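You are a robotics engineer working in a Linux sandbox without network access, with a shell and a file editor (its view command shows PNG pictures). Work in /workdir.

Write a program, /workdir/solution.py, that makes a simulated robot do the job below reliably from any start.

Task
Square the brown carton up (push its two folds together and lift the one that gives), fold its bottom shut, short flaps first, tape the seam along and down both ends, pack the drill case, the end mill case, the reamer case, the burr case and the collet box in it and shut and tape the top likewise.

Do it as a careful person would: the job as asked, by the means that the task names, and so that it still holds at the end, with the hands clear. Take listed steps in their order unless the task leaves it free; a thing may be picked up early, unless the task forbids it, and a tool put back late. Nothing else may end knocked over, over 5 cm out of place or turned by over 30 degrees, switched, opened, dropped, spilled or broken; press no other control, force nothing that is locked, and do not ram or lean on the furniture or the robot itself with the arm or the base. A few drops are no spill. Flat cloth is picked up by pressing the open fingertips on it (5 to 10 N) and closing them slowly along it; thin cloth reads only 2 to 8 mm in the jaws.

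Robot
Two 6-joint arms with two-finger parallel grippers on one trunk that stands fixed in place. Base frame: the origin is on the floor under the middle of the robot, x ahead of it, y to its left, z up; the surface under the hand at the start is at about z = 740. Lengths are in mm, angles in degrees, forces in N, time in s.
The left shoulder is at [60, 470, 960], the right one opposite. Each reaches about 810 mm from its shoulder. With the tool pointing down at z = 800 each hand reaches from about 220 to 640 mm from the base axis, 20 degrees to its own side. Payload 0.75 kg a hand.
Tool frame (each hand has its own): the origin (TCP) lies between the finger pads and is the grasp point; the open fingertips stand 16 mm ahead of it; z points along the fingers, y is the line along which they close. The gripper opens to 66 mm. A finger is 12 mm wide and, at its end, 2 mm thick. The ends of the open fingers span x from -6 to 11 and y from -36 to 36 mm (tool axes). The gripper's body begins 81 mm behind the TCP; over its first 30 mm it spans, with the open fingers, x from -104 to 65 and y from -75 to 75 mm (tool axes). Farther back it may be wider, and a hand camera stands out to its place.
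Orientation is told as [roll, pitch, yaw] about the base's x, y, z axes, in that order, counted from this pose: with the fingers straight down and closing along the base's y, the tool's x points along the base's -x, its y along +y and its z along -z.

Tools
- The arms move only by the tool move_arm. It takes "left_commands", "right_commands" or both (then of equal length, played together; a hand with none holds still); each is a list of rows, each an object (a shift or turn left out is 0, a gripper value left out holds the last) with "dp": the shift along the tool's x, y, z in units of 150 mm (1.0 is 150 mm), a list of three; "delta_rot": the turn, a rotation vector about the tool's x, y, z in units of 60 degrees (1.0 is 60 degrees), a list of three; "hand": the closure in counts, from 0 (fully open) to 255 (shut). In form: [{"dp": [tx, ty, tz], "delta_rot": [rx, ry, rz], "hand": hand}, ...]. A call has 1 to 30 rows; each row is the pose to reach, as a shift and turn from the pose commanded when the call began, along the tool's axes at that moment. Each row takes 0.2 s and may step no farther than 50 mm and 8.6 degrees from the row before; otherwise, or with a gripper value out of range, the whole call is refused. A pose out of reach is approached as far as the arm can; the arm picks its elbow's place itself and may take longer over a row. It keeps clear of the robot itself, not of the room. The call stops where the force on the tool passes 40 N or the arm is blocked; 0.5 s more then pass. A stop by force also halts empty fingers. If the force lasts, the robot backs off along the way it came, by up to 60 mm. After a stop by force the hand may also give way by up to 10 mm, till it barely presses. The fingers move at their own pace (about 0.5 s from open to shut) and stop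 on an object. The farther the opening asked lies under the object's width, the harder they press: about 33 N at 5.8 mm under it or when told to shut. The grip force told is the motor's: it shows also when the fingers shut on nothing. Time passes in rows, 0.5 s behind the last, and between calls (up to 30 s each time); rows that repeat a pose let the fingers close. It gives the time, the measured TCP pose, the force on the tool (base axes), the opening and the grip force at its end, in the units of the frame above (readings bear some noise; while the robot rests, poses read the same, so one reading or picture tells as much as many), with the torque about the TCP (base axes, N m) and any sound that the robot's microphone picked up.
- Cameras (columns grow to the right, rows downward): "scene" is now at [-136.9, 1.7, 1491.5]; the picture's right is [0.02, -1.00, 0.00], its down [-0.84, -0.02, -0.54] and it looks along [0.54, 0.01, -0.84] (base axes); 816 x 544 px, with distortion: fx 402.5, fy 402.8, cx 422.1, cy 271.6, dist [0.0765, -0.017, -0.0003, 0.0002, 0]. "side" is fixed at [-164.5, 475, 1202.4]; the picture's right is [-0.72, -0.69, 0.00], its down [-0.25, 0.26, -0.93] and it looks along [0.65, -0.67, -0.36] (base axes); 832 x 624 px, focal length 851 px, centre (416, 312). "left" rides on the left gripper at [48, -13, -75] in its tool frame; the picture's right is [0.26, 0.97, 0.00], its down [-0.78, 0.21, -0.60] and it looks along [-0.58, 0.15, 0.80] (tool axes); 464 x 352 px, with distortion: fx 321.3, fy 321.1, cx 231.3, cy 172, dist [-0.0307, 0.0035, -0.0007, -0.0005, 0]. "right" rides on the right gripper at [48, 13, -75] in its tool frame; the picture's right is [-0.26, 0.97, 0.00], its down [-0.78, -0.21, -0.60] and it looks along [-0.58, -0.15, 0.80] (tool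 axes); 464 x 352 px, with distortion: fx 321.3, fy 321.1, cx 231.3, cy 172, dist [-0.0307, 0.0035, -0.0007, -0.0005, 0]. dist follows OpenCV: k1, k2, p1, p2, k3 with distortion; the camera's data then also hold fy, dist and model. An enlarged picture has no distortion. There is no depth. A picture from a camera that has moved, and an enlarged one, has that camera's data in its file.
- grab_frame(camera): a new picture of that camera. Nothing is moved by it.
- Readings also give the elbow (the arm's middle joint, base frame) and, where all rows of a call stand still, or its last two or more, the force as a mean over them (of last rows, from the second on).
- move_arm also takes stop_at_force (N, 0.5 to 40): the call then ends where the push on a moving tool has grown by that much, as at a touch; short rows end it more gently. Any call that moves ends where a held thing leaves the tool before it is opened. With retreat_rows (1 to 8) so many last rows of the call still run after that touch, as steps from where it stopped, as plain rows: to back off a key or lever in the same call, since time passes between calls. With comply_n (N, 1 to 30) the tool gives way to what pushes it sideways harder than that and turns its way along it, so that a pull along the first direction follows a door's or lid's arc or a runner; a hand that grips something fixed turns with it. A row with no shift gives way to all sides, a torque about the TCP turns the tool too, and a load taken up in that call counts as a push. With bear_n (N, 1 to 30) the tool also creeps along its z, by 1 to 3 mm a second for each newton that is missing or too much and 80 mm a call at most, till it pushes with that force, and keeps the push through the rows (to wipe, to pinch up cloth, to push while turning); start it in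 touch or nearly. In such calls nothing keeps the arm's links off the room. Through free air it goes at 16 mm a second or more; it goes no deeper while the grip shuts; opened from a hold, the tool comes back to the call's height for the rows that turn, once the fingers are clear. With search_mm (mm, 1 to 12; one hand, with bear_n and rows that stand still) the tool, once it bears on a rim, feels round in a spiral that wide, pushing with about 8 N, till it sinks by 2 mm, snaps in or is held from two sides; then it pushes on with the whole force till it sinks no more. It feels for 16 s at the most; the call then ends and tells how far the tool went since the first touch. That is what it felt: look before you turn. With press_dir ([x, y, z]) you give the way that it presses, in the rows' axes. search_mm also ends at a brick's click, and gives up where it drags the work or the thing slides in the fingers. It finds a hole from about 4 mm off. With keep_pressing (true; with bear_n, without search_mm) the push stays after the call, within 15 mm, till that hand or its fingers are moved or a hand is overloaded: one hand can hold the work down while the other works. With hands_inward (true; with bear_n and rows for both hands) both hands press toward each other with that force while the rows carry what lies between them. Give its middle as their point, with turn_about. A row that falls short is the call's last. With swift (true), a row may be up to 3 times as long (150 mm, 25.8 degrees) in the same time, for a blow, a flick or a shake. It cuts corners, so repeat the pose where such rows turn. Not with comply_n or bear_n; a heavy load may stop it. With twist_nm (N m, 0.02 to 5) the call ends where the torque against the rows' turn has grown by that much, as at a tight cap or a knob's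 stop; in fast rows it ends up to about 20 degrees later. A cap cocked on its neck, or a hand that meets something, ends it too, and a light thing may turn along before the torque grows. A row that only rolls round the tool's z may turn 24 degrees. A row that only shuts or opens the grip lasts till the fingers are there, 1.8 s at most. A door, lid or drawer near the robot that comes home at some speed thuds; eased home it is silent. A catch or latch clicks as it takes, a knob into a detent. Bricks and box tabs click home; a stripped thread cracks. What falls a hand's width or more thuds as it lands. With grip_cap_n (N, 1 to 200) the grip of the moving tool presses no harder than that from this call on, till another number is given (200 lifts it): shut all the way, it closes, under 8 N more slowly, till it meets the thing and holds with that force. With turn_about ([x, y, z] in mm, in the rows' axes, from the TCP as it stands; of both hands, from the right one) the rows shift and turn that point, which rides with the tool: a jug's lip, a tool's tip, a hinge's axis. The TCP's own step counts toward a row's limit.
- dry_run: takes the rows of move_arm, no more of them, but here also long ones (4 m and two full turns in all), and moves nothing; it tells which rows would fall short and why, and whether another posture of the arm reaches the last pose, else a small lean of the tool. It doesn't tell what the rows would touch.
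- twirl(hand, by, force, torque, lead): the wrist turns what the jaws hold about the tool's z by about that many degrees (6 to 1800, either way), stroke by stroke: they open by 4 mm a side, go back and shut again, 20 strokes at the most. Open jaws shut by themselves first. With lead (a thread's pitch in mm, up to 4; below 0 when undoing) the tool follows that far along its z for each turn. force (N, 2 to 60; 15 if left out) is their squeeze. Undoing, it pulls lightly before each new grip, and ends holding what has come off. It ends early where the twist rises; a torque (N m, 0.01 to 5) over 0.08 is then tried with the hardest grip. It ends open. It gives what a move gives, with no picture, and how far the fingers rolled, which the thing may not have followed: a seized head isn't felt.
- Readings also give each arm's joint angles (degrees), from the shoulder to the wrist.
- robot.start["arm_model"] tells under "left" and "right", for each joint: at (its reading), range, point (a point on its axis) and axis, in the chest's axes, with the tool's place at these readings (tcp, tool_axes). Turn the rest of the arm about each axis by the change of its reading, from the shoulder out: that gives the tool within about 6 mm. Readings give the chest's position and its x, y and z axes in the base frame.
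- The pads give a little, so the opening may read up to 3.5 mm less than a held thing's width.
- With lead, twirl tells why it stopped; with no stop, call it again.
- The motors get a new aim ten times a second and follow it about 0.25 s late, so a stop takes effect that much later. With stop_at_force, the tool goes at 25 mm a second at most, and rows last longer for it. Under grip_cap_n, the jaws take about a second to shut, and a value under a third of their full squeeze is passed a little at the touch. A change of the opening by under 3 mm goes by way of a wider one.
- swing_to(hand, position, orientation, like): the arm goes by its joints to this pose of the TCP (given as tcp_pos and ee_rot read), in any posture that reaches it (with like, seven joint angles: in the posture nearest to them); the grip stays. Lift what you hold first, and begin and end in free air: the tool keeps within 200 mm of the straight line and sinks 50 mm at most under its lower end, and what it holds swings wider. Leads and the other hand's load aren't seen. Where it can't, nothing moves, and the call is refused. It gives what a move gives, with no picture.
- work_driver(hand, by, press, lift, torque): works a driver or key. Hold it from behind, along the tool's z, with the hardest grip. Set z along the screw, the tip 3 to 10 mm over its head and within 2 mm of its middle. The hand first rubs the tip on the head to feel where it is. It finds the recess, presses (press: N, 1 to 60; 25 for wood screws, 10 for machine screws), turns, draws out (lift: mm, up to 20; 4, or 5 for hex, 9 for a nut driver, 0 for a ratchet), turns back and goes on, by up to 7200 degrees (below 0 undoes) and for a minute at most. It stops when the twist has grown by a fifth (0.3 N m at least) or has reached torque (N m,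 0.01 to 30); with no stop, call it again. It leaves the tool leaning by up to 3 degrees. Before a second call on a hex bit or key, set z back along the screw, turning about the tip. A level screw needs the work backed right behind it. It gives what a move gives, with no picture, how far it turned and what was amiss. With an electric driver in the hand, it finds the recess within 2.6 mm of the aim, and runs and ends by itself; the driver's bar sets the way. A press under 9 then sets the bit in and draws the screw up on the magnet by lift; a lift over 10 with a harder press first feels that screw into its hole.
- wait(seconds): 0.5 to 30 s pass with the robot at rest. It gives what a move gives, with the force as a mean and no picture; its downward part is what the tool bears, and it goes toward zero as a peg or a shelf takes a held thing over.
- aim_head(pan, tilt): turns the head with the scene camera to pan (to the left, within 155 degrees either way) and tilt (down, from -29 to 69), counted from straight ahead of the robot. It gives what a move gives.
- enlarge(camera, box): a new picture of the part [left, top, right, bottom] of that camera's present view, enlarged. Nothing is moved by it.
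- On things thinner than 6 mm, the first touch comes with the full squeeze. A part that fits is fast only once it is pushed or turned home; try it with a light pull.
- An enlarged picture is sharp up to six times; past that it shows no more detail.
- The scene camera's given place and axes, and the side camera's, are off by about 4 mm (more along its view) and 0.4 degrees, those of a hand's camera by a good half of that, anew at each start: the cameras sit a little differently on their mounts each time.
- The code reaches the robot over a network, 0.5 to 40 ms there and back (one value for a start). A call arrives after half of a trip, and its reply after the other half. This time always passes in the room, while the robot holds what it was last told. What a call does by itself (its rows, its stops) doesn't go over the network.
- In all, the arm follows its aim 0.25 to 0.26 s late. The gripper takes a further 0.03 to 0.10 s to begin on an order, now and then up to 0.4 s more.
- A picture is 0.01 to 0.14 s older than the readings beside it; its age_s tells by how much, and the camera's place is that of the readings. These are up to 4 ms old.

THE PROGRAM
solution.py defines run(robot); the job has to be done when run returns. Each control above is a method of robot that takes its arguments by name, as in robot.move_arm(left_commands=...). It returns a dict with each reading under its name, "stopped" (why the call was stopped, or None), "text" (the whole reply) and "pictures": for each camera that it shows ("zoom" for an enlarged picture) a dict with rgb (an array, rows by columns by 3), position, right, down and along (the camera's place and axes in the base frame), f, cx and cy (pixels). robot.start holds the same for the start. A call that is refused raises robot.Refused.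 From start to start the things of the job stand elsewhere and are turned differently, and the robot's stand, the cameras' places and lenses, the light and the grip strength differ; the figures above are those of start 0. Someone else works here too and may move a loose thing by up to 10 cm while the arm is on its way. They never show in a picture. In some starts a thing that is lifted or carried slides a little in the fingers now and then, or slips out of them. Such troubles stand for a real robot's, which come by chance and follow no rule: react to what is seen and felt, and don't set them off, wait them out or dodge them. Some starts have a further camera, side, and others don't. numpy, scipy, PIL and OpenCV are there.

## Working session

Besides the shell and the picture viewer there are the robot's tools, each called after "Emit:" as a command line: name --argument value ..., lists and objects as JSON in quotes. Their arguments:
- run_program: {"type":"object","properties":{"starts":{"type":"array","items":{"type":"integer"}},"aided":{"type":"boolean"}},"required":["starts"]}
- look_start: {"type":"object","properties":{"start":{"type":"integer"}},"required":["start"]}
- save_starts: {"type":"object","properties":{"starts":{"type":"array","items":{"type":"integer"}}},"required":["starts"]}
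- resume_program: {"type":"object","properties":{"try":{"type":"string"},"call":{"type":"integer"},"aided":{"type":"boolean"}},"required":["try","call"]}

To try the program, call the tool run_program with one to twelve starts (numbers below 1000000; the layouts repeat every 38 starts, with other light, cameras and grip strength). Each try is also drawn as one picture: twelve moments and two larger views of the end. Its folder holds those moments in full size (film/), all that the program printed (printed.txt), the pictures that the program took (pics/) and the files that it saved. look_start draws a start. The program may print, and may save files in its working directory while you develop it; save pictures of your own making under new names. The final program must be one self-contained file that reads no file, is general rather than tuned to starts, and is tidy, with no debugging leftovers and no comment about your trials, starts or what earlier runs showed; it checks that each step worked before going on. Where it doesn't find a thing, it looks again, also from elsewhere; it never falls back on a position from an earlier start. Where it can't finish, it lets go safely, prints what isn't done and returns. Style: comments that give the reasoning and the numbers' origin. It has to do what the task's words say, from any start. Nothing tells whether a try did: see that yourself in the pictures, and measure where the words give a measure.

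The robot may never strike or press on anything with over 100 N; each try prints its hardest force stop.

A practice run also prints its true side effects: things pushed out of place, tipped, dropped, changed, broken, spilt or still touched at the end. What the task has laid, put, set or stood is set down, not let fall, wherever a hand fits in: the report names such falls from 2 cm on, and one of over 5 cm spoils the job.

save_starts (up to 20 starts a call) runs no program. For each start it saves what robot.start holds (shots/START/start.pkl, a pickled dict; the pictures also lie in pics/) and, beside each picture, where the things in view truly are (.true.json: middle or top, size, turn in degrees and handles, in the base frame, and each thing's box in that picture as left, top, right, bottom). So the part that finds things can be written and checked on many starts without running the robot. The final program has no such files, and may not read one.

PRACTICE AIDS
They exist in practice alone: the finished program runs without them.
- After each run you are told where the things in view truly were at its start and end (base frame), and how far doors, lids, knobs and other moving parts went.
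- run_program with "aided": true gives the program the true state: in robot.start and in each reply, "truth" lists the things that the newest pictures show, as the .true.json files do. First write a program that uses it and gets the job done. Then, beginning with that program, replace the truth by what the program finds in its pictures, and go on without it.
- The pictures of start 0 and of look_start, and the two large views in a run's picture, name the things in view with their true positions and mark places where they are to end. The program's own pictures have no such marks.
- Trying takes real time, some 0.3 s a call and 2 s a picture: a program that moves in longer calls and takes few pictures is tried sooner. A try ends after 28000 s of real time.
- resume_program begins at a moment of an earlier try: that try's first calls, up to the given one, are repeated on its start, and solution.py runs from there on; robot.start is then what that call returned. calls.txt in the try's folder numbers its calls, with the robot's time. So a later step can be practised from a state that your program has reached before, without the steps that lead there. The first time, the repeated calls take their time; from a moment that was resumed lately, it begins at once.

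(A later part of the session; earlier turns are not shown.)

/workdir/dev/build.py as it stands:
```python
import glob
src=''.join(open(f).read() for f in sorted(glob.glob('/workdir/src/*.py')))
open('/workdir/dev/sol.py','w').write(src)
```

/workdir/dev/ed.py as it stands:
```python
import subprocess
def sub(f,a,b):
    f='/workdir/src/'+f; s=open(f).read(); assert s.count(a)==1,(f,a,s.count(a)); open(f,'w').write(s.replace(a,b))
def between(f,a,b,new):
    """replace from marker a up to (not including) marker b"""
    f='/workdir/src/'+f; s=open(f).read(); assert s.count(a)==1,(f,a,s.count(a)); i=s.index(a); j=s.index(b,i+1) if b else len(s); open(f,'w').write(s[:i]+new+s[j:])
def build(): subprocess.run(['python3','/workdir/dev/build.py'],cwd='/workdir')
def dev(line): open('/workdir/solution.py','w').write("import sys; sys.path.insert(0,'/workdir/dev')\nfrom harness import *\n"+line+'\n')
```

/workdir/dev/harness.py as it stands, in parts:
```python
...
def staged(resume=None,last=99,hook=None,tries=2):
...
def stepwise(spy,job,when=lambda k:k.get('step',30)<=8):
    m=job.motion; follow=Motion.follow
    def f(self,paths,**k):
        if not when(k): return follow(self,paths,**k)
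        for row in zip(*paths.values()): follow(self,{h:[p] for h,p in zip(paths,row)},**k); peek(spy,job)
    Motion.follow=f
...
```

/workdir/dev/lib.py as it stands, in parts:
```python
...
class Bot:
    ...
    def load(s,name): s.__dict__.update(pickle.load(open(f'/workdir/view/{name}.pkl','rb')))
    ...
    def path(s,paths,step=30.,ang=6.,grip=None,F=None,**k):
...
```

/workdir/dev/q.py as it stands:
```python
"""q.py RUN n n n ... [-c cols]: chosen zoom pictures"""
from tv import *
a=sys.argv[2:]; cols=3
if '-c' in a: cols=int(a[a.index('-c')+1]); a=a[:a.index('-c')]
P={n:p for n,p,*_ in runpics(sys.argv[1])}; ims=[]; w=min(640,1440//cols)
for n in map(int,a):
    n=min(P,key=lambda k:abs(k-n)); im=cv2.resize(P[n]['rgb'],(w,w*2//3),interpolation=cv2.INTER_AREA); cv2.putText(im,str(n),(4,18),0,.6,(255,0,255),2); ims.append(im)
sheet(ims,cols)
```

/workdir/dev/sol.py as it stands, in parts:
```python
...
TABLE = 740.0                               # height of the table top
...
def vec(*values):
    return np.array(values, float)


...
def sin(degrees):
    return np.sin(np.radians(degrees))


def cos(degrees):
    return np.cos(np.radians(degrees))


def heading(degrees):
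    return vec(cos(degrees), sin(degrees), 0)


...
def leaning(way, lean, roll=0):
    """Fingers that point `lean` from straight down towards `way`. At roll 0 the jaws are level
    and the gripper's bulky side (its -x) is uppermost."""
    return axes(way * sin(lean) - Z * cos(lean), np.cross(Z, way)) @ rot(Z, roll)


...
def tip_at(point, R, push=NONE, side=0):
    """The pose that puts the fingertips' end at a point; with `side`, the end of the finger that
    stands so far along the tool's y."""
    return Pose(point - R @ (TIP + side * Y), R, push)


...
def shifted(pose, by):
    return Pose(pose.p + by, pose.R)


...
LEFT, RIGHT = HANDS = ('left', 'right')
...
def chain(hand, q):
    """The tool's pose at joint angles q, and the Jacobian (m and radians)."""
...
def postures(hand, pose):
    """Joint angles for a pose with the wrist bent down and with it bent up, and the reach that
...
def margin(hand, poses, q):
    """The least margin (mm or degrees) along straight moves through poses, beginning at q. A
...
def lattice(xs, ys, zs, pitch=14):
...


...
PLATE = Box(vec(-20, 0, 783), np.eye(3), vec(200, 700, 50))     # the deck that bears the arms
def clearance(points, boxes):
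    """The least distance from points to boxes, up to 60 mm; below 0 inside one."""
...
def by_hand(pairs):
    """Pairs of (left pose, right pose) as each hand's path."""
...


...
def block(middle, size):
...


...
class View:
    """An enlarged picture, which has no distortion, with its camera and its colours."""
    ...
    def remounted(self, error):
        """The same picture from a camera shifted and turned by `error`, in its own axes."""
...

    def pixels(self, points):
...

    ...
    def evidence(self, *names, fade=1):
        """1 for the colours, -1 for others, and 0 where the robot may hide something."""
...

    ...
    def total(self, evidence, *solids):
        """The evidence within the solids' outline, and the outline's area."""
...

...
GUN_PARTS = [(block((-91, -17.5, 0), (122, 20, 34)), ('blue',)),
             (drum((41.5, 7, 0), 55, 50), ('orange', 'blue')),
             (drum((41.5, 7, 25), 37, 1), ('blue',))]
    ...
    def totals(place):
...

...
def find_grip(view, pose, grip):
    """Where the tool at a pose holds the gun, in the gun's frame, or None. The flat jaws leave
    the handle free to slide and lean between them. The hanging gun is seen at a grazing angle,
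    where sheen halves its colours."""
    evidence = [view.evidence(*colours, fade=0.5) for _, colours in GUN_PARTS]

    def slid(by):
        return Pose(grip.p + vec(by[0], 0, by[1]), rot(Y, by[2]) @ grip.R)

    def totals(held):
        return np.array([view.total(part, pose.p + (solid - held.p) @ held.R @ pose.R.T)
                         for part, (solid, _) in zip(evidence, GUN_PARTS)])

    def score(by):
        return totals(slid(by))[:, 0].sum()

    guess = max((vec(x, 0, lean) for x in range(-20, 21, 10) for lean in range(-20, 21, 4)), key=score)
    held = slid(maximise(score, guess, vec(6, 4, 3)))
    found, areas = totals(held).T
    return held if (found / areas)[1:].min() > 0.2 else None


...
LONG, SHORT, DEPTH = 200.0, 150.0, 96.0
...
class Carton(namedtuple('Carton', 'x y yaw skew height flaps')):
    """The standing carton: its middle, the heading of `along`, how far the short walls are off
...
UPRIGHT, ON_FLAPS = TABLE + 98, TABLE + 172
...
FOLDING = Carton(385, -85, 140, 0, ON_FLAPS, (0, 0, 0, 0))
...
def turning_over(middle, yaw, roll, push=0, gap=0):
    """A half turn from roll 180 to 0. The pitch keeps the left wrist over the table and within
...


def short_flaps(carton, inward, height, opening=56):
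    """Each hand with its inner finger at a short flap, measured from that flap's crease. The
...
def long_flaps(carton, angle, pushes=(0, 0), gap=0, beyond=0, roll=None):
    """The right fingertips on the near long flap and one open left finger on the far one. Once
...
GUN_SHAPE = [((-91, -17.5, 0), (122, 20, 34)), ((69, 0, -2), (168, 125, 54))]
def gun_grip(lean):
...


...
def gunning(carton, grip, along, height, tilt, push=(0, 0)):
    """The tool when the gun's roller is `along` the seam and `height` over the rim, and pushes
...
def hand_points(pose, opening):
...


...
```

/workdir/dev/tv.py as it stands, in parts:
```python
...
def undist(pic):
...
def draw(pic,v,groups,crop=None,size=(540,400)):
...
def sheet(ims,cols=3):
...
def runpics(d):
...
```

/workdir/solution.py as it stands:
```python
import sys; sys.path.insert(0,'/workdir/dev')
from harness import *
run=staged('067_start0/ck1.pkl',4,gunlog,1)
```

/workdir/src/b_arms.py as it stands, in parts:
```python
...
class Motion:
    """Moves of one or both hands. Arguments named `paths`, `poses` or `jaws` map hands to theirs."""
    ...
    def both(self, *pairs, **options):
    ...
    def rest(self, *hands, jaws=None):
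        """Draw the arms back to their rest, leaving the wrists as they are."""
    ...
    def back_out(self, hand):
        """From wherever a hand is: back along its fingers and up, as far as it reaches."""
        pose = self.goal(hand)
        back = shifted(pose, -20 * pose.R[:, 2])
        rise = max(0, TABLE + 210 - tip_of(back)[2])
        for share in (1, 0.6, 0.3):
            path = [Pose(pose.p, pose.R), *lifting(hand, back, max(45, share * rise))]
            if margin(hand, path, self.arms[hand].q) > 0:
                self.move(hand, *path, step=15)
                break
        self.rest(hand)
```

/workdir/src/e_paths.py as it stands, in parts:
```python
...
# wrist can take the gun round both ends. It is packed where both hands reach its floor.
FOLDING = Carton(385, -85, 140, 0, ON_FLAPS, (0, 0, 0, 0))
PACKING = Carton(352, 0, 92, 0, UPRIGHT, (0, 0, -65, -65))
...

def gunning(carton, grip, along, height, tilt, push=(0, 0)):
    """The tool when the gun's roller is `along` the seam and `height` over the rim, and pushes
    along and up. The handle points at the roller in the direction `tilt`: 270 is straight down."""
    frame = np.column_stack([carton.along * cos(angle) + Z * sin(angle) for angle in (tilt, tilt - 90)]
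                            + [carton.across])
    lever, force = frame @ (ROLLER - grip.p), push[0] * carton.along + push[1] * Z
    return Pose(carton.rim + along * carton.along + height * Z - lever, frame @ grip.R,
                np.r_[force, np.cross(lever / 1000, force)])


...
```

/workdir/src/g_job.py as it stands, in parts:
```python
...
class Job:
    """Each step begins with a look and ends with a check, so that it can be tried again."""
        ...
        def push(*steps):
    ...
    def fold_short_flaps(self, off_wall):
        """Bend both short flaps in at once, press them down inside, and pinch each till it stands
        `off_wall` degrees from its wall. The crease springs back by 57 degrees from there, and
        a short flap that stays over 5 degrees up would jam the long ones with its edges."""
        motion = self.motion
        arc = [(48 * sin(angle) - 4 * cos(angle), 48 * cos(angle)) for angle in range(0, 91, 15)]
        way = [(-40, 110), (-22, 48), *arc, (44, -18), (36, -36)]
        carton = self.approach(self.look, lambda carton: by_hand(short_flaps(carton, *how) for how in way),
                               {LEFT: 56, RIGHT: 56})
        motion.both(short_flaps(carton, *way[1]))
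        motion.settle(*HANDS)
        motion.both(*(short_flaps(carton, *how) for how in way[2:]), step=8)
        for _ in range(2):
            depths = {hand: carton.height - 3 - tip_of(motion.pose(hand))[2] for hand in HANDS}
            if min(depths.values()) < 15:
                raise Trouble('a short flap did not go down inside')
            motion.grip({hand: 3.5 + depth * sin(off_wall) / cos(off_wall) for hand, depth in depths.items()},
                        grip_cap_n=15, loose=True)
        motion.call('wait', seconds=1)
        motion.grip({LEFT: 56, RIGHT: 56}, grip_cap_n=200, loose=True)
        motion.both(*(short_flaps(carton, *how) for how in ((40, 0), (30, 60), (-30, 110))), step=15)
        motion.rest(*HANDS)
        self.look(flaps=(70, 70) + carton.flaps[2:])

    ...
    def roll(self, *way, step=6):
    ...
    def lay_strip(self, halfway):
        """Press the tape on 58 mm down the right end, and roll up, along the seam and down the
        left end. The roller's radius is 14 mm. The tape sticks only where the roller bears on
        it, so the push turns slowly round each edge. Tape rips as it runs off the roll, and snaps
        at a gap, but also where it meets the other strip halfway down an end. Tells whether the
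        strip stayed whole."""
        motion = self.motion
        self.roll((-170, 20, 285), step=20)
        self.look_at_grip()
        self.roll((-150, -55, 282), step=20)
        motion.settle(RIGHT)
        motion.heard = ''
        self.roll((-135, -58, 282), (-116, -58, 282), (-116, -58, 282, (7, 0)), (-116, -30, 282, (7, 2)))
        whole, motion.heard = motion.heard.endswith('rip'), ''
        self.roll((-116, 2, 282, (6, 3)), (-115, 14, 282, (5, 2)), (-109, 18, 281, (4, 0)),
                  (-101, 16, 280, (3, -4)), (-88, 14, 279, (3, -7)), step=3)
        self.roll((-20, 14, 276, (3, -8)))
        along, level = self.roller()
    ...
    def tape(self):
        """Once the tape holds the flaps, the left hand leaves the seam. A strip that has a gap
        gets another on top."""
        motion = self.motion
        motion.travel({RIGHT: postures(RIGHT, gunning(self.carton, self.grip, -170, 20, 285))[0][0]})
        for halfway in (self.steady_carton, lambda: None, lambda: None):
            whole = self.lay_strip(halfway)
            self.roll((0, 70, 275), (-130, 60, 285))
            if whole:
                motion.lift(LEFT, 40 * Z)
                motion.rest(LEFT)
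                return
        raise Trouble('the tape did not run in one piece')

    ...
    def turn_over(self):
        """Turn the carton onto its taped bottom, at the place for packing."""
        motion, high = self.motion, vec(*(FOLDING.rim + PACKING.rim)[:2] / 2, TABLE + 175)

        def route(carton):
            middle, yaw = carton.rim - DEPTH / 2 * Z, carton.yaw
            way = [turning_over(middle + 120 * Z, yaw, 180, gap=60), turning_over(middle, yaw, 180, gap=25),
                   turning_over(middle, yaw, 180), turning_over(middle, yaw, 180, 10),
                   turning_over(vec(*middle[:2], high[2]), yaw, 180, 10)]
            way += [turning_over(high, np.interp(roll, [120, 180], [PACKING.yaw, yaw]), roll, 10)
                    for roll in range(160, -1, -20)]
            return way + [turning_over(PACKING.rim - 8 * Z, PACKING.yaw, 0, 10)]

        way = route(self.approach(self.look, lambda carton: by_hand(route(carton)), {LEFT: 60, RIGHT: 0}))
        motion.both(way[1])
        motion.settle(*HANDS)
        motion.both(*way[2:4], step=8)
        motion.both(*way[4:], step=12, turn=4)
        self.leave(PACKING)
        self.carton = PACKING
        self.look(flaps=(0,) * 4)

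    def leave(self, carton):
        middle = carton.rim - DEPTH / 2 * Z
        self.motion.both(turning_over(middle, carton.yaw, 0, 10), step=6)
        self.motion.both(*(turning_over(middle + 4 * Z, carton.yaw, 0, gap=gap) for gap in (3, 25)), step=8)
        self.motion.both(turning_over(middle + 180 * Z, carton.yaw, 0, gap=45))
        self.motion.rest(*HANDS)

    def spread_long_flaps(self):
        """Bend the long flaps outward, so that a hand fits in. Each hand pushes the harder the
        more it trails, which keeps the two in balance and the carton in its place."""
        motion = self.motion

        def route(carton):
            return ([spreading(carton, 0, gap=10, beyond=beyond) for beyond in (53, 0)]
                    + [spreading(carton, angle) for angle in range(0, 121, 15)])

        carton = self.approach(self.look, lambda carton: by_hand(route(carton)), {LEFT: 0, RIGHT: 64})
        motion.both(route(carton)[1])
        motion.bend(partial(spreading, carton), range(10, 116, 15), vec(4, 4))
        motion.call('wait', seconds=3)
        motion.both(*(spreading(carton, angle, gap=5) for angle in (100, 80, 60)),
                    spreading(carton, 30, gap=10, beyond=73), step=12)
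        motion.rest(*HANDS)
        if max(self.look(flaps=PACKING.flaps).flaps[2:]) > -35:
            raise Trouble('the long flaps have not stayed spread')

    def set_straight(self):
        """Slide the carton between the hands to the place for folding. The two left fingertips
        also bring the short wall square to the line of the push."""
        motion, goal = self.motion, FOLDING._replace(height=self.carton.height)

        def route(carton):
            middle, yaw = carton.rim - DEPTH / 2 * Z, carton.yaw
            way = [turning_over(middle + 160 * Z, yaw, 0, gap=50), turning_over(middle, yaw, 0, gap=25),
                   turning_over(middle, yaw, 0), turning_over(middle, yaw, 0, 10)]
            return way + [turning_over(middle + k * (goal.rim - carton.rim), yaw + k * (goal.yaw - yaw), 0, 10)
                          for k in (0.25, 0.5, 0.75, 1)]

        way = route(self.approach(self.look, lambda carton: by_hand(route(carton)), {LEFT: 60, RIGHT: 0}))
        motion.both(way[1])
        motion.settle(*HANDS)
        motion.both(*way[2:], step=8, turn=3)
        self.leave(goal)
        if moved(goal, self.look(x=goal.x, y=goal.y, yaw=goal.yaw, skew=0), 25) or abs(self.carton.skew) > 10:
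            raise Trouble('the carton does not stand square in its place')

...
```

Emit:
resume_program --try "067_start0" --call 125 --aided true

```text
start 0: the program ran to its end; ended at 533 s after 121 calls; force stops 1, the hardest at 40 N; side effects: pk carton back bottom is still touched; pk carton front bottom is still touched; pk gun is still touched; picture: runs/070_start0/film.png
truly, at the start (base frame, mm): brown carton middle [445.0, -277.0, 742.0], turned -82.0 degrees; drill case middle [347.0, -48.0, 751.0], turned 27.0 degrees; brown carton inside top [404.0, -283.0, 818.0], turned -82.0 degrees; end mill case middle [417.0, 79.0, 752.0], turned -27.0 degrees; reamer case middle [510.0, -49.0, 753.0], turned 66.0 degrees; burr case middle [599.0, 130.0, 750.0], turned 26.0 degrees; collet box middle [475.0, 209.0, 764.0], turned -87.0 degrees; brown carton left wall middle [442.0, -252.0, 748.0], turned to 2.0 degrees (shut 90.0, open 0.0); brown carton left bottom flap middle [360.0, -264.0, 748.0], turned to 0.0 degrees (shut 90.0, open 0.0); brown carton front bottom flap middle [360.0, -289.0, 742.0], turned to 0.0 degrees (shut 90.0, open 0.0); brown carton left top flap middle [523.0, -241.0, 748.0], turned to 0.0 degrees (shut 90.0, open 0.0); brown carton front top flap middle [531.0, -265.0, 742.0], turned to 0.0 degrees (shut 90.0, open 0.0); brown carton back wall middle [466.0, -426.0, 751.0], turned to 178.0 degrees (shut 90.0, open 0.0); brown carton back bottom flap middle [381.0, -438.0, 751.0], turned to 0.0 degrees (shut 90.0, open 0.0); brown carton back top flap middle [552.0, -414.0, 751.0], turned to 0.0 degrees (shut 90.0, open 0.0); brown carton right bottom flap middle [388.0, -462.0, 744.0], turned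 to -0.0 degrees (shut 90.0, open 0.0)
truly, at the end (base frame, mm): brown carton middle [351.0, -146.0, 864.0], turned -33.0 degrees; drill case middle [542.0, 132.0, 751.0], turned -46.0 degrees; brown carton inside top [393.0, -81.0, 906.0], turned -33.0 degrees; end mill case middle [399.0, 199.0, 752.0], turned 89.0 degrees; reamer case middle [339.0, 205.0, 753.0], turned -91.0 degrees; burr case middle [594.0, 214.0, 750.0], turned -90.0 degrees; collet box middle [475.0, 209.0, 764.0], turned -87.0 degrees; brown carton left bottom flap middle [342.0, -49.0, 907.0], turned to 91.1 degrees (shut 90.0, open 0.0); brown carton front bottom flap middle [372.0, -114.0, 912.0], turned to 89.8 degrees (shut 90.0, open 0.0); brown carton back bottom flap middle [419.0, -53.0, 912.0], turned to 89.8 degrees (shut 90.0, open 0.0); blue tape gun middle [593.0, -226.0, 1014.0], turned 149.0 degrees; brown carton left wall middle [311.0, -27.0, 864.0], turned to 87.5 degrees (shut 90.0, open 0.0); brown carton right bottom flap middle [450.0, -117.0, 906.0], turned to 93.1 degrees (shut 90.0, open 0.0); brown carton back wall middle [440.0, -21.0, 864.0], turned to 92.5 degrees (shut 90.0, open 0.0); brown carton right wall middle [481.0, -139.0, 864.0], turned to 87.5 degrees (shut 90.0, open 0.0); brown carton left top flap middle [311.0, -27.0, 782.0], turned to 0.0 degrees (shut 90.0, open 0.0)
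truly, parts that move: brown carton left wall turns from 90 (shut) to 0 (open) degrees: 2 at the start, 2 to 98.7 on the way, 87.5 at the end; brown carton left bottom flap turns from 90 (shut) to 0 (open) degrees: 0 at the start, 0 to 158.2 on the way, 91.1 at the end; brown carton front bottom flap turns from 90 (shut) to 0 (open) degrees: 0 at the start, -1.4 to 90.4 on the way, 89.8 at the end; brown carton left top flap turns from 90 (shut) to 0 (open) degrees: 0 at the start, 0 to 0 on the way, 0 at the end; brown carton front top flap turns from 90 (shut) to 0 (open) degrees: 0 at the start, -0.3 to 1.4 on the way, 0.5 at the end; brown carton back wall turns from 90 (shut) to 0 (open) degrees: 178 at the start, 81.3 to 178 on the way, 92.5 at the end; brown carton back bottom flap turns from 90 (shut) to 0 (open) degrees: 0 at the start, -1.5 to 90.4 on the way, 89.8 at the end; brown carton back top flap turns from 90 (shut) to 0 (open) degrees: 0 at the start, 0 to 1.5 on the way, 0.5 at the end
```

```bash
cd /workdir/dev; cat ../runs/070*/log.txt | cut -c1-200
```

```text
  [152] fold gave True 6.5
== [160] 2 square the carton up t=359 cpu=6 heard 
    [414.0, -176.0, 742.0] -89.0 0 bbf=0 btf=0 bw=105.4 rbf=0 rtf=-0 rw=74.6
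    true [ 414.4 -196.   815.9] yaw -89.0 up [ 1.  0. -0.] th 74.6 | seen [ 412.1 -192.   -89.2   11.9]
== [176] 3 stand it bottom up t=397 cpu=10 heard 
    [321.0, -128.0, 864.0] -37.0 90 bbf=0 fbf=0.3 lbf=0 rbf=0 rw=70.3
    true [385.5 -85.8 863.6] yaw -37.5 up [-0. -0. -1.] th 70.3 | seen [386.3 -84.  143.  -21.3 912.    0.    0.    0.    0. ]
  [199] NOTE  stopped in row 2 (left hand): the held thing left the tool; the commanded pose is now the measured o
  [206] fold_short_flaps [336.0, -144.0, 864.0] -41.0 90 bbf=-1.4 fbf=-1.4 rbf=100.4 rw=87.4
  [227] fold_long_flaps [350.0, -146.0, 864.0] -34.0 90 bbf=90.4 bw=92.4 fbf=90.3 ftf=1 lbf=91.1 ltf=0 lw=87.6 rbf=93.1 rw=87.6
[241] [-170.   20.  285.] read [-170.2   34.3] true [-174.8  -14.    27.2] w 21.6 box [-0.6  1.1 -0.1]
  at seal:1885 > tape:1856 > f:101 > lay_strip:1819 > f:101
Trying to fold and tape its bottom: the gun is not squarely in the hand.
== [243] TROUBLE t=530 cpu=29 heard 
    [351.0, -145.0, 864.0] -33.0 90 bbf=90.4 bw=92.5 fbf=90.3 lbf=91.1 ltf=0 lw=87.5 rbf=93.1 rw=87.5
    true [395.7 -83.  863.9] yaw -33.4 up [-0.  0. -1.] th 87.5 | seen [395.8 -81.8 147.2  -5.7 912.   90.   90.   90.   95. ]
  [244] NOTE  stopped in row 3 (right hand): the force on the tool passed its limit at 40 N (the readings are from
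Withdrawing: stopped in row 3 (right hand): the force on the tool passed its limit at 40 N (the readings are from after the stop); the commanded pose is now the measured one.
== [245] TROUBLE t=532 cpu=29 heard 
    [351.0, -145.0, 864.0] -33.0 90 bbf=89.9 bw=92.5 fbf=89.8 lbf=91.1 ltf=0 lw=87.5 rbf=93.1 rw=87.5
    true [395.7 -83.1 863.9] yaw -33.3 up [-0.  0. -1.] th 87.5 | seen [395.8 -81.8 147.2  -5.7 912.   90.   90.   90.   95. ]
== [246] FAILED t=532 cpu=29 heard 
    [351.0, -146.0, 864.0] -33.0 90 bbf=89.8 bw=92.5 fbf=89.8 lbf=91.1 ltf=0 lw=87.5 rbf=93.1 rw=87.5
    true [395.7 -83.2 863.9] yaw -33.3 up [-0.  0. -1.] th 87.5 | seen [395.8 -81.8 147.2  -5.7 912.   90.   90.   90.   95. ]
```

```bash
cd /workdir/dev; python3 q.py 070_start0 206 226 241 242 -c 2
```

```text
(no output)
```

View /workdir/view/s.png

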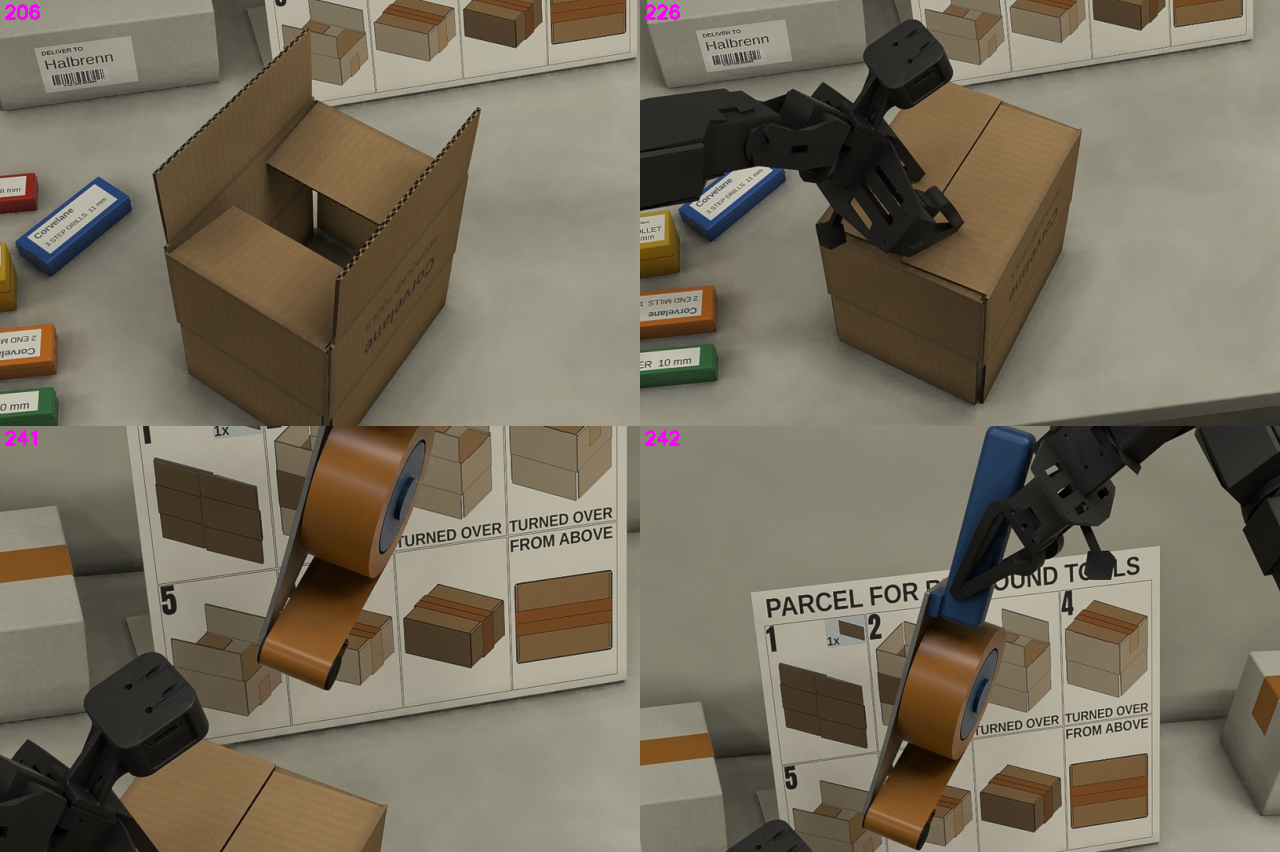

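```bash
cd /workdir/dev; cat > tgr.py <<'E'
from tv import *
import sol
def test(run,n,ck):
    _,_,job,_=pickle.load(open(f'/workdir/runs/{run}/{ck}.pkl','rb'))
    rec={r[0]:r for r in runpics(run)}[n]; pic=rec[1]; v=View(pic,job.eyes.white).remounted(job.eyes.mounting)
    pose=chain(RIGHT,rec[3][RIGHT]+job.motion.arms[RIGHT].zero)[0]; g=gun_grip(50)
    ev=[v.evidence(*c,fade=.5) for _,c in GUN_PARTS]
    sol_parts=lambda held:[pose.p+(s-held.p)@held.R@pose.R.T for s,_ in GUN_PARTS]
    r=find_grip(v,pose,g); h=r or g
    print(run,n,r and (r.p,np.degrees(np.arctan2(r.R[0,2],-r.R[2,2]))),[np.round(np.divide(*v.total(e,s)),2) for e,s in zip(ev,sol_parts(h))])
    return draw(pic,v,sol_parts(h),(pose.p-40*Z,400))
sheet([test('070_start0',242,'ck3'),test('067_start20',201,'ck3')],2)
E
python3 tgr.py
```

```text
070_start0 242 None [np.float64(0.42), np.float64(0.36), np.float64(-0.4)]
067_start20 201 (array([-53.7, -17.5,  -1.1]), np.float64(50.097549124180524)) [np.float64(0.54), np.float64(0.73), np.float64(0.6)]
```

View /workdir/view/s.png

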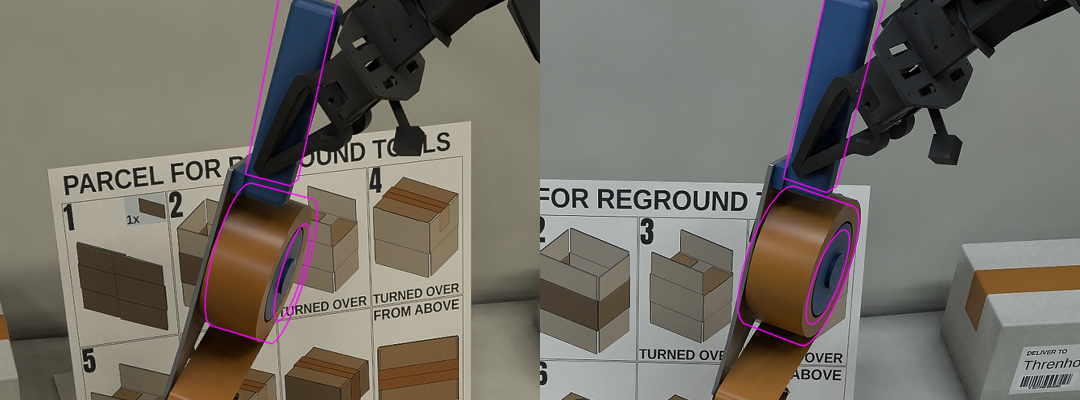

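```bash
cd /workdir/dev; python3 - <<'E'
from ed import *
sub('c_vision.py','''    found, areas = totals(held).T
    return held if (found / areas)[1:].min() > 0.2 else None''','''    return held if np.divide(*totals(held)[1]) > 0.3 else None''')
build()
E
python3 tgr.py; cat > tg3.py <<'E'
import sys; sys.path.insert(0,'/workdir/dev')
from sol import *
np.set_printoptions(precision=0,suppress=True,linewidth=200)
W=((-160,10,280),(-145,-55,282),(-116,-58,282),(-116,14,282),(-20,14,276),(20,14,262),(45,14,235),(65,14,208),(118,14,208),(118,-44,208),(160,-40,250),(150,60,255),(0,70,275),(-130,35,278),(-160,10,280))
grip=gun_grip(50)
def reach(hand,p):
    m=max(margin(hand,p,q) for q in postures(hand,p[0])[0])
    return min(postures(hand,x)[1] for x in p) if m>0 else min(m,0)
def paths(c):
    o={}
    o['gun']={RIGHT:[gunning(c,grip,*a) for a in W]}
    arc = [(48 * sin(angle) - 4 * cos(angle), 48 * cos(angle)) for angle in range(0, 91, 30)]
    o['short']=by_hand(short_flaps(c,*h) for h in [(-40, 110), (-22, 48), *arc, (44, -18), (36, -36),(30,60)])
    f=0 if c.height>900 else -85
    near=long_flaps(c,f,gap=20,beyond=40)
    o['long']=by_hand([[shifted(p,50*Z) for p in near],near]+[long_flaps(c,a) for a in (f,0,45,90)]+[long_flaps(c,90,roll=0)])
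    m=c.rim-48*Z
    o['straight']=by_hand([turning_over(m+160*Z,c.yaw,0,gap=50),turning_over(m,c.yaw,0,gap=25),turning_over(m,c.yaw,0),turning_over(m+180*Z,c.yaw,0,gap=45)])
    press=tip_at(c.rim+10*c.along-55*c.across+2*Z,leaning(-heading(c.yaw-55),40,-90))
    o['steady']={LEFT:[long_flaps(c,90,roll=0)[0],shifted(press,35*Z),press]}
    if c.height>900: o['turn']=by_hand([turning_over(m+120*Z,c.yaw,180,gap=60),turning_over(m,c.yaw,180,gap=25),turning_over(m,c.yaw,180)])
    return o
if __name__=='__main__':
  for x,y,yaw in ((385,-85,140),(370,-95,140),(360,-100,140),(360,-100,143),(350,-90,144),(370,-110,140),(350,-110,141)):
    r={}
    for h in (ON_FLAPS,UPRIGHT):
      for d in ((0,0,0),(12,12,6),(12,12,-6),(-12,-12,6),(-12,-12,-6),(12,-12,6),(-12,12,-6)):
        for k,v in paths(FOLDING._replace(x=x+d[0],y=y+d[1],yaw=yaw+d[2],height=h)).items():
            for hand,p in v.items(): r.setdefault(k+hand[0].upper(),[]).append(reach(hand,list(p)))
    print(x,y,yaw,' '.join(f'{k}:{min(v[0],v[7] if len(v)>7 else 999):.0f}/{min(v):.0f}' for k,v in r.items()))
E
python3 tg3.py
```

```text
070_start0 242 (array([-58.8, -17.5,  -2.2]), np.float64(55.55273107155124)) [np.float64(0.57), np.float64(0.51), np.float64(0.11)]
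067_start20 201 (array([-53.7, -17.5,  -1.1]), np.float64(50.097549124180524)) [np.float64(0.54), np.float64(0.73), np.float64(0.6)]
385 -85 140 gunR:31/-18 shortL:58/38 shortR:7/-26 longL:56/33 longR:203/181 straightL:193/161 straightR:54/21 steadyL:63/46 turnL:200/169 turnR:60/25
370 -95 140 gunR:39/-10 shortL:55/35 shortR:23/-10 longL:58/40 longR:216/195 straightL:187/154 straightR:70/37 steadyL:66/49 turnL:195/163 turnR:77/41
360 -100 140 gunR:42/-7 shortL:55/34 shortR:33/1 longL:61/46 longR:224/203 straightL:184/151 straightR:81/47 steadyL:69/52 turnL:193/160 turnR:87/52
360 -100 143 gunR:60/11 shortL:52/31 shortR:24/-9 longL:66/53 longR:220/197 straightL:174/139 straightR:71/38 steadyL:77/60 turnL:184/150 turnR:76/42
350 -90 144 gunR:55/5 shortL:63/41 shortR:25/-8 longL:80/67 longR:220/197 straightL:179/144 straightR:75/41 steadyL:93/76 turnL:192/158 turnR:81/46
370 -110 140 gunR:53/4 shortL:43/22 shortR:29/-3 longL:48/32 longR:223/201 straightL:174/141 straightR:73/40 steadyL:55/38 turnL:180/149 turnR:79/44
350 -110 141 gunR:55/7 shortL:49/28 shortR:42/10 longL:61/47 longR:232/211 straightL:173/139 straightR:88/55 steadyL:71/53 turnL:182/149 turnR:95/60
```

```bash
cd /workdir/dev; cat > te.py <<'E'
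from tv import *
from tg3 import *
for s in (0,3,5,9,15,20,23,27,34):
    try: st=pickle.load(open(f'/workdir/shots/{s}/start.pkl','rb'))
    except Exception as e: print(s,'-'); continue
    v=View(undist(st['pictures']['scene']),vec(0,0,255)); o=[]
    for y in (-200,-100,0):
        P=np.array([[x,y,TABLE] for x in range(100,300,2)]); px=np.int32(v.pixels(P)); L=v.level[np.clip(px[:,1],0,599),np.clip(px[:,0],0,899)]
        g=np.diff(np.log(L)); o.append(P[np.argmax(g[:-1]+g[1:])+1,0])
    print(s,o)
gunpts=np.vstack([lattice(*block(*p)[[0,-1]].T) for p in GUN_SHAPE])
for x,y,yaw in ((385,-85,140),(360,-105,141),(350,-110,141)):
    r={}
    for h in (ON_FLAPS,UPRIGHT):
        for k,v in paths(FOLDING._replace(x=x,y=y,yaw=yaw,height=h)).items():
            for hand,p in v.items():
                for pose in p:
                    pts=hand_points(pose,60)
                    if k=='gun': pts=np.vstack([pts,pose.p+(gunpts-grip.p)@grip.R@pose.R.T])
                    r[k+hand[0]]=min(r.get(k+hand[0],99),clearance(pts,[PLATE]))
    print(x,y,yaw,{k:round(v) for k,v in r.items()})
E
python3 te.py
```

```text
0 [np.float64(248.0), np.float64(250.0), np.float64(250.0)]
3 [np.float64(240.0), np.float64(240.0), np.float64(240.0)]
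5 [np.float64(228.0), np.float64(228.0), np.float64(228.0)]
9 [np.float64(246.0), np.float64(246.0), np.float64(248.0)]
15 [np.float64(218.0), np.float64(218.0), np.float64(218.0)]
20 [np.float64(210.0), np.float64(208.0), np.float64(208.0)]
23 [np.float64(244.0), np.float64(244.0), np.float64(244.0)]
27 [np.float64(226.0), np.float64(226.0), np.float64(226.0)]
34 [np.float64(252.0), np.float64(252.0), np.float64(252.0)]
385 -85 140 {'gunr': 13, 'shortl': 58, 'shortr': 60, 'longl': 60, 'longr': 37, 'straightl': -10, 'straightr': 60, 'steadyl': 60, 'turnl': 25, 'turnr': 60}
360 -105 141 {'gunr': 0, 'shortl': 40, 'shortr': 60, 'longl': 60, 'longr': 21, 'straightl': -31, 'straightr': 60, 'steadyl': 60, 'turnl': 25, 'turnr': 60}
350 -110 141 {'gunr': -5, 'shortl': 33, 'shortr': 60, 'longl': 60, 'longr': 17, 'straightl': -35, 'straightr': 60, 'steadyl': 60, 'turnl': 25, 'turnr': 60}
```

```bash
cd /workdir/dev; python3 - <<'E'
from ed import *
sub('e_paths.py','FOLDING = Carton(385, -85, 140,','FOLDING = Carton(382, -105, 140,')
sub('g_job.py','way = [(-40, 110), (-22, 48)','way = [(-35, 100), (-22, 48)')
sub('g_job.py','(30, 60), (-30, 110))','(30, 60), (-25, 100))')
sub('g_job.py','''        self.leave(PACKING)
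''','''        self.leave(PACKING.rim - DEPTH / 2 * Z, PACKING.yaw)
''')
between('g_job.py','    def leave(self, carton):','    def spread_long','''    def leave(self, middle, yaw):
        self.motion.both(turning_over(middle, yaw, 0, 10), step=6)
        self.motion.both(*(turning_over(middle + 4 * Z, yaw, 0, gap=gap) for gap in (3, 25)), step=8)
        self.motion.both(turning_over(middle + 180 * Z, yaw, 0, gap=45))
        self.motion.rest(*HANDS)

''')
sub('g_job.py','''        also bring the short wall square to the line of the push."""
        motion, goal = self.motion, FOLDING._replace(height=self.carton.height)

        def route(carton):
            middle, yaw = carton.rim - DEPTH / 2 * Z, carton.yaw''','''        also bring the short wall square to the line of the push. They hold it 35 mm under the
        rim, which keeps the left gripper over the robot's deck."""
        motion, goal = self.motion, FOLDING._replace(height=self.carton.height)

        def route(carton):
            middle, yaw = carton.rim - 35 * Z, carton.yaw''')
sub('g_job.py','self.leave(goal)','self.leave(goal.rim - 35 * Z, goal.yaw)')
sub('g_job.py','''        self.roll((-170, 20, 285), step=20)
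''','''        self.roll(BEFORE_END, step=20)
''')
sub('g_job.py','self.roll((-150, -55, 282), step=20)','self.roll((-145, -55, 282), step=20)')
sub('g_job.py','gunning(self.carton, self.grip, -170, 20, 285)','gunning(self.carton, self.grip, *BEFORE_END)')
sub('g_job.py','self.roll((0, 70, 275), (-130, 60, 285))','self.roll((0, 70, 275), (-130, 40, 280), step=20)')
sub('e_paths.py','''def gunning(''','''BEFORE_END = -160, 15, 282                  # where a strip is begun, for `gunning`


def gunning(''')
sub('b_arms.py','''            if margin(hand, path, self.arms[hand].q) > 0:''','''            if margin(hand, path, self.arms[hand].q) > 0 and postures(hand, path[-1])[1] > 25:''')
build()
open('harness.py','a').write('''
def longlog(spy,job):
    g=Job.fold_long_flaps
    def f(self):
        old=Motion.follow; stepwise(spy,job,lambda k:True)
        try: g(self)
        finally: Motion.follow=old
    Job.fold_long_flaps=f
def hooks(*hs): return lambda spy,job:[h(spy,job) for h in hs]
''')
dev("run=staged('070_start0/ck3.pkl',4,hooks(longlog,gunlog),1)")
E
python3 tg3.py >/dev/null; python3 - <<'E'
from tg3 import *
r={}
for h in (ON_FLAPS,UPRIGHT):
  for d in ((0,0,0),(12,12,6),(12,12,-6),(-12,-12,6),(-12,-12,-6),(12,-12,6),(-12,12,-6)):
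    for k,v in paths(FOLDING._replace(x=382+d[0],y=-105+d[1],yaw=140+d[2],height=h)).items():
        for hand,p in v.items(): r.setdefault(k+hand[0].upper(),[]).append(reach(hand,list(p)))
print(' '.join(f'{k}:{min(v[0],v[7] if len(v)>7 else 999):.0f}/{min(v):.0f}' for k,v in r.items()))
E
```

```text
gunR:50/1 shortL:42/22 shortR:18/-15 longL:45/25 longR:213/191 straightL:176/144 straightR:61/28 steadyL:51/34 turnL:182/151 turnR:66/32
```

Emit:
resume_program --try "070_start0" --call 176 --aided true

```text
start 0: the program ran to its end; ended at 630 s after 144 calls; force stops 0; side effects: none; picture: runs/071_start0/film.png
truly, at the start (base frame, mm): brown carton middle [445.0, -277.0, 742.0], turned -82.0 degrees; drill case middle [347.0, -48.0, 751.0], turned 27.0 degrees; brown carton inside top [404.0, -283.0, 818.0], turned -82.0 degrees; end mill case middle [417.0, 79.0, 752.0], turned -27.0 degrees; reamer case middle [510.0, -49.0, 753.0], turned 66.0 degrees; burr case middle [599.0, 130.0, 750.0], turned 26.0 degrees; collet box middle [475.0, 209.0, 764.0], turned -87.0 degrees; brown carton left wall middle [442.0, -252.0, 748.0], turned to 2.0 degrees (shut 90.0, open 0.0); brown carton left bottom flap middle [360.0, -264.0, 748.0], turned to 0.0 degrees (shut 90.0, open 0.0); brown carton front bottom flap middle [360.0, -289.0, 742.0], turned to 0.0 degrees (shut 90.0, open 0.0); brown carton left top flap middle [523.0, -241.0, 748.0], turned to 0.0 degrees (shut 90.0, open 0.0); brown carton front top flap middle [531.0, -265.0, 742.0], turned to 0.0 degrees (shut 90.0, open 0.0); brown carton back wall middle [466.0, -426.0, 751.0], turned to 178.0 degrees (shut 90.0, open 0.0); brown carton back bottom flap middle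 [381.0, -438.0, 751.0], turned to 0.0 degrees (shut 90.0, open 0.0); brown carton back top flap middle [552.0, -414.0, 751.0], turned to 0.0 degrees (shut 90.0, open 0.0); brown carton right bottom flap middle [388.0, -462.0, 744.0], turned to -0.0 degrees (shut 90.0, open 0.0)
truly, at the end (base frame, mm): brown carton middle [341.0, -163.0, 864.0], turned -33.0 degrees; drill case middle [542.0, 132.0, 751.0], turned -46.0 degrees; brown carton inside top [384.0, -99.0, 906.0], turned -33.0 degrees; end mill case middle [399.0, 199.0, 752.0], turned 89.0 degrees; reamer case middle [339.0, 205.0, 753.0], turned -91.0 degrees; burr case middle [594.0, 214.0, 750.0], turned -90.0 degrees; collet box middle [475.0, 209.0, 764.0], turned -87.0 degrees; brown carton back bottom flap middle [410.0, -70.0, 912.0], turned to 90.4 degrees (shut 90.0, open 0.0); brown carton back wall middle [431.0, -38.0, 864.0], turned to 92.4 degrees (shut 90.0, open 0.0); brown carton left bottom flap middle [332.0, -66.0, 907.0], turned to 91.5 degrees (shut 90.0, open 0.0); brown carton left wall middle [301.0, -44.0, 864.0], turned to 87.6 degrees (shut 90.0, open 0.0)
truly, parts that move: brown carton left wall turns from 90 (shut) to 0 (open) degrees: 2 at the start, 2 to 98.7 on the way, 87.6 at the end; brown carton left bottom flap turns from 90 (shut) to 0 (open) degrees: 0 at the start, 0 to 160.2 on the way, 91.5 at the end; brown carton front bottom flap turns from 90 (shut) to 0 (open) degrees: 0 at the start, -1.4 to 90.4 on the way, 90.2 at the end; brown carton left top flap turns from 90 (shut) to 0 (open) degrees: 0 at the start, 0 to 0 on the way, 0 at the end; brown carton front top flap turns from 90 (shut) to 0 (open) degrees: 0 at the start, -0.2 to 1.6 on the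 way, 0.5 at the end; brown carton back wall turns from 90 (shut) to 0 (open) degrees: 178 at the start, 81.3 to 178 on the way, 92.4 at the end; brown carton back bottom flap turns from 90 (shut) to 0 (open) degrees: 0 at the start, -1.5 to 90.4 on the way, 90.4 at the end; brown carton back top flap turns from 90 (shut) to 0 (open) degrees: 0 at the start, 0 to 2 on the way, 2 at the end
```

```bash
cd /workdir/dev; cat ../runs/071*/log.txt | cut -c1-200
```

```text
  [199] NOTE  stopped in row 2 (right hand): the held thing left the tool; the commanded pose is now the measured 
  [206] fold_short_flaps [329.0, -165.0, 864.0] -41.0 90 bbf=-1.4 fbf=-1.3 ftf=0.3 rbf=98.2 rw=87.4
[212]  bbf=-1.4 btf=1.1 fbf=-1.3 ftf=0.3 lbf=97.9 rbf=98.2 box [-0.4  2.3 -0.2] -1 0 lag [ 2.  -1.7  7. ] [ 0.   1.7 -2.2] F 0 0
[214]  bbf=-1.4 btf=1.1 fbf=-1.3 ftf=0.3 lbf=97.9 rbf=98.2 box [-0.4  2.3 -0.2] -1 0 lag [ 1.9 -1.6 -2.7] [-1.4  2.3 -2.3] F 0 0
[216]  bbf=-1.4 btf=1.1 fbf=-1.3 ftf=0.3 lbf=97.9 rbf=98.2 box [-0.4  2.3 -0.2] -1 0 lag [-0.1 -1.4  5.4] [-0.7  0.6  2.6] F 0 0
[218]  bbf=10.7 btf=1.1 fbf=11.8 ftf=0.3 lbf=97.9 rbf=98.2 box [-2.9 -2.8 -0.2] 5 0 lag [1.8 6.2 2.5] [0.8 0.  0.4] F 4 4
[220]  bbf=15.1 btf=1.1 fbf=20.7 ftf=0.3 lbf=97.9 rbf=98.2 box [-2.9 -2.8 -0.2] 5 0 lag [ 4.3 12.7  1.1] [ 0.4 -1.3  0.8] F 5 4
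[222]  bbf=21.7 btf=1.1 fbf=20.9 ftf=0.3 lbf=97.8 rbf=98.2 box [-2.9 -2.8 -0.2] 5 0 lag [2.6 5.9 2.4] [-0.1 -0.8  1. ] F 7 5
[224]  bbf=36.1 btf=1.1 fbf=30.3 ftf=0.3 lbf=97.6 rbf=97.9 box [-2.2 -2.9 -0.2] 6 0 lag [1.1 0.5 2.9] [-0.9 -1.1  0.4] F 8 5
[226]  bbf=46.4 btf=1.6 fbf=40.6 ftf=-0.2 lbf=95.9 rbf=95.7 box [-2.3 -4.3 -0.2] 6 0 lag [1.2 0.6 3.3] [-2.3  0.9  0.1] F 7 5
[228]  bbf=57.2 btf=1.6 fbf=48.8 ftf=-0.2 lbf=91.8 rbf=92.2 box [-2.2 -4.4 -0.2] 6 0 lag [0.4 0.7 4.5] [-2.1  1.4 -3. ] F 7 4
[230]  bbf=65.4 btf=1.5 fbf=59.1 ftf=-0 lbf=91.6 ltf=0 rbf=92.2 box [-2.2 -4.4 -0.1] 6 0 lag [-0.1  0.4  3.3] [-3.1  2.6 -3.2] F 6 5
[232]  bbf=75.2 btf=0.6 fbf=69.2 ftf=0.9 lbf=91.6 ltf=0 rbf=92.2 box [-2.1 -3.  -0.1] 6 0 lag [-0.2 -0.5  2.5] [-3.3  1.7 -2.7] F 5 5
[234]  bbf=83.1 fbf=79.9 ftf=0.8 lbf=91.6 ltf=0 rbf=92.2 rtf=-0 box [-2.  -3.3  0. ] 6 0 lag [-0.9 -0.3  1.1] [-3.1  2.9 -3.3] F 4 6
[236]  bbf=90.4 fbf=90.4 ftf=1.6 lbf=91.6 ltf=0 rbf=92.2 rtf=-0 box [-2.1 -2.2  0. ] 6 0 lag [-1.3 -2.6 -0.1] [-2.   1.1 -1.8] F 4 7
[238]  bbf=90.4 fbf=90.4 ftf=1.2 lbf=91.6 ltf=0 rbf=92.2 box [-2.  -2.8 -0.1] 6 0 lag [ 0.3  2.3 -0.1] [-2.4  1.5 -1.7] F 7 7
[240]  bbf=90.4 fbf=90.4 ftf=1.2 lbf=91.6 ltf=0 rbf=92.2 box [-1.9 -2.9 -0.1] 6 0 lag [-0.6  0.3 -0.4] [-2.4  1.5 -1.7] F 7 7
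[242]  bbf=90.4 btf=0.3 fbf=90.4 ftf=1.2 lbf=91.6 ltf=0 rbf=92.2 box [-1.9 -2.7 -0.2] 6 0 lag [-0.8 -0.7 -1.3] [-2.4  1.5 -1.7] F 7 7
[244]  bbf=90.4 fbf=90.4 ftf=1.2 lbf=91.6 ltf=0 rbf=92.2 box [-1.9 -2.9 -0.1] 6 0 lag [-1.1 -0.5 -1.4] [1.8 0.7 1.6] F 7 0
  [247] fold_long_flaps [341.0, -168.0, 864.0] -34.0 90 bbf=90.4 bw=92.4 fbf=90.4 ftf=0.8 lbf=91.6 ltf=0 lw=87.6 rbf=92.2 rw=87.6
[261] [-160.   15.  282.] read [-159.1   29.3] true [-161.8  -18.5   22.6] w 21.8 box [-1.3  0.5 -0.1]
  [262] grip [-60.3 -17.5  -1.9] 55
[264] [-145.  -55.  282.] read [-144.9  -48.1] true [-151.3   -4.   -46.8] w 21.8 box [-1.3  0.5 -0.1]
[267] [-116.  -30.  282.] read [-100.8  -26.1] true [-116.4    0.   -28.8] w 21.8 box [-1.3  0.5 -0.1]
[269] [-88.  14. 279.] read [-76.3  13.2] true [-82.8   6.   13.7] w 21.5 box [-1.3  0.4 -0.1]
[271] [-20.  14. 276.] read [-9.3 13.1] true [-15.8   4.4  13.8] w 21.5 box [-1.3  0.4 -0.1]
[277] [ 65.   13.1 208. ] read [77.9  9.5] true [74.2 -1.4 13.7] w 21.5 box [-0.1  0.1 -0.2]
[279] [ 69.    9.5 208. ] read [79.2  9.3] true [74.3 -0.6 13.9] w 21.5 box [-0.1  0.1 -0.2]
[281] [ 73.    9.5 208. ] read [83.9  9.6] true [80.5 -1.  12.5] w 21.5 box [-0.1  0.1 -0.2]
[283] [ 77.    9.5 208. ] read [87.4  9. ] true [84.7 -1.8 12.5] w 21.5 box [-0.1  0.1 -0.2]
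[285] [ 81.    9.5 208. ] read [92.8  9.2] true [88.  -2.6 12.7] w 21.5 box [-0.1  0.1 -0.2]
[287] [ 85.    9.5 208. ] read [95.4  9.4] true [90.9 -0.6 12.9] w 21.5 box [-0.1  0.1 -0.2]
[289] [ 89.    9.5 208. ] read [98.6  8.9] true [94.7 -1.6 12.7] w 21.5 box [-0.1  0.1 -0.2]
[291] [ 93.    9.5 208. ] read [103.2   9.4] true [99.3  0.6 12.6] w 21.5 box [-0.1  0.1 -0.2]
[293] [ 97.    9.5 208. ] read [112.7   5.6] true [113.5   0.3   3.2] w 21.5 box [-0.1  0.1 -0.2]
[295] [101.    9.5 208. ] read [120.   -3.8] true [117.2   0.4  -2.8] w 21.5 box [-0.1  0.1 -0.2]
[297] [101.  -10.5 208. ] read [113.2 -14.5] true [116.8  -1.3 -22.1] w 21.9 box [-0.1  0.1 -0.2]
[299] [101.  -48.5 208. ] read [112.7 -51.1] true [116.3   0.2 -59.9] w 22.0 box [-0.1  0.1 -0.2]
[301] [157.7 -46.1 250. ] read [151.4 -43.7] true [155.6  -5.  -45.2] w 21.8 box [-0.1  0.1 -0.2]
  [302] NOTE heard: snap None
[303] [150.  60. 255.] read [142.4  67.3] true [147.3  -3.6  66.5] w 21.8 box [-0.1  0.1 -0.2]
  [303] strip whole True
[305] [-130.   40.  280.] read [-132.7   45.4] true [-132.6    7.4   48.5] w 21.6 box [-0.1  0.1 -0.2]
== [320] 4 fold and tape its bottom t=628 cpu=32 heard  ripheard: rip, ripheard: ripheard: ripheard: ripheard: snap
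    [341.0, -163.0, 864.0] -33.0 90 bbf=90.4 bw=92.4 lbf=91.5 lw=87.6
    true [ 386.1 -100.5  864. ] yaw -33.5 up [ 0. -0. -1.] th 87.6 | seen [384.8 -98.8 147.8  -5.2 912.   90.   95.   90.   95. ]
```

```bash
cd /workdir/dev; python3 - <<'E'
from ed import *
sub('e_paths.py','FOLDING = Carton(382, -105, 140,','FOLDING = Carton(382, -105, 138,')
sub('g_job.py','self.leave(goal.rim - 35 * Z, goal.yaw)','self.leave(goal.rim - 35 * Z, goal.yaw)')
build()
dev("run=staged(None,99,None,2)")
E
python3 - <<'E'
from tg3 import *
r={}
for h in (ON_FLAPS,UPRIGHT):
  for d in ((0,0,0),(12,12,6),(12,12,-4),(-12,-12,6),(-12,-12,-4),(12,-12,6),(-12,12,-4)):
    for k,v in paths(FOLDING._replace(x=382+d[0],y=-105+d[1],yaw=138+d[2],height=h)).items():
        for hand,p in v.items(): r.setdefault(k+hand[0].upper(),[]).append(reach(hand,list(p)))
print(' '.join(f'{k}:{min(v[0],v[7] if len(v)>7 else 999):.0f}/{min(v):.0f}' for k,v in r.items()))
E
```

```text
gunR:37/1 shortL:44/24 shortR:24/-9 longL:41/25 longR:216/195 straightL:182/151 straightR:67/34 steadyL:46/34 turnL:187/156 turnR:74/39
```

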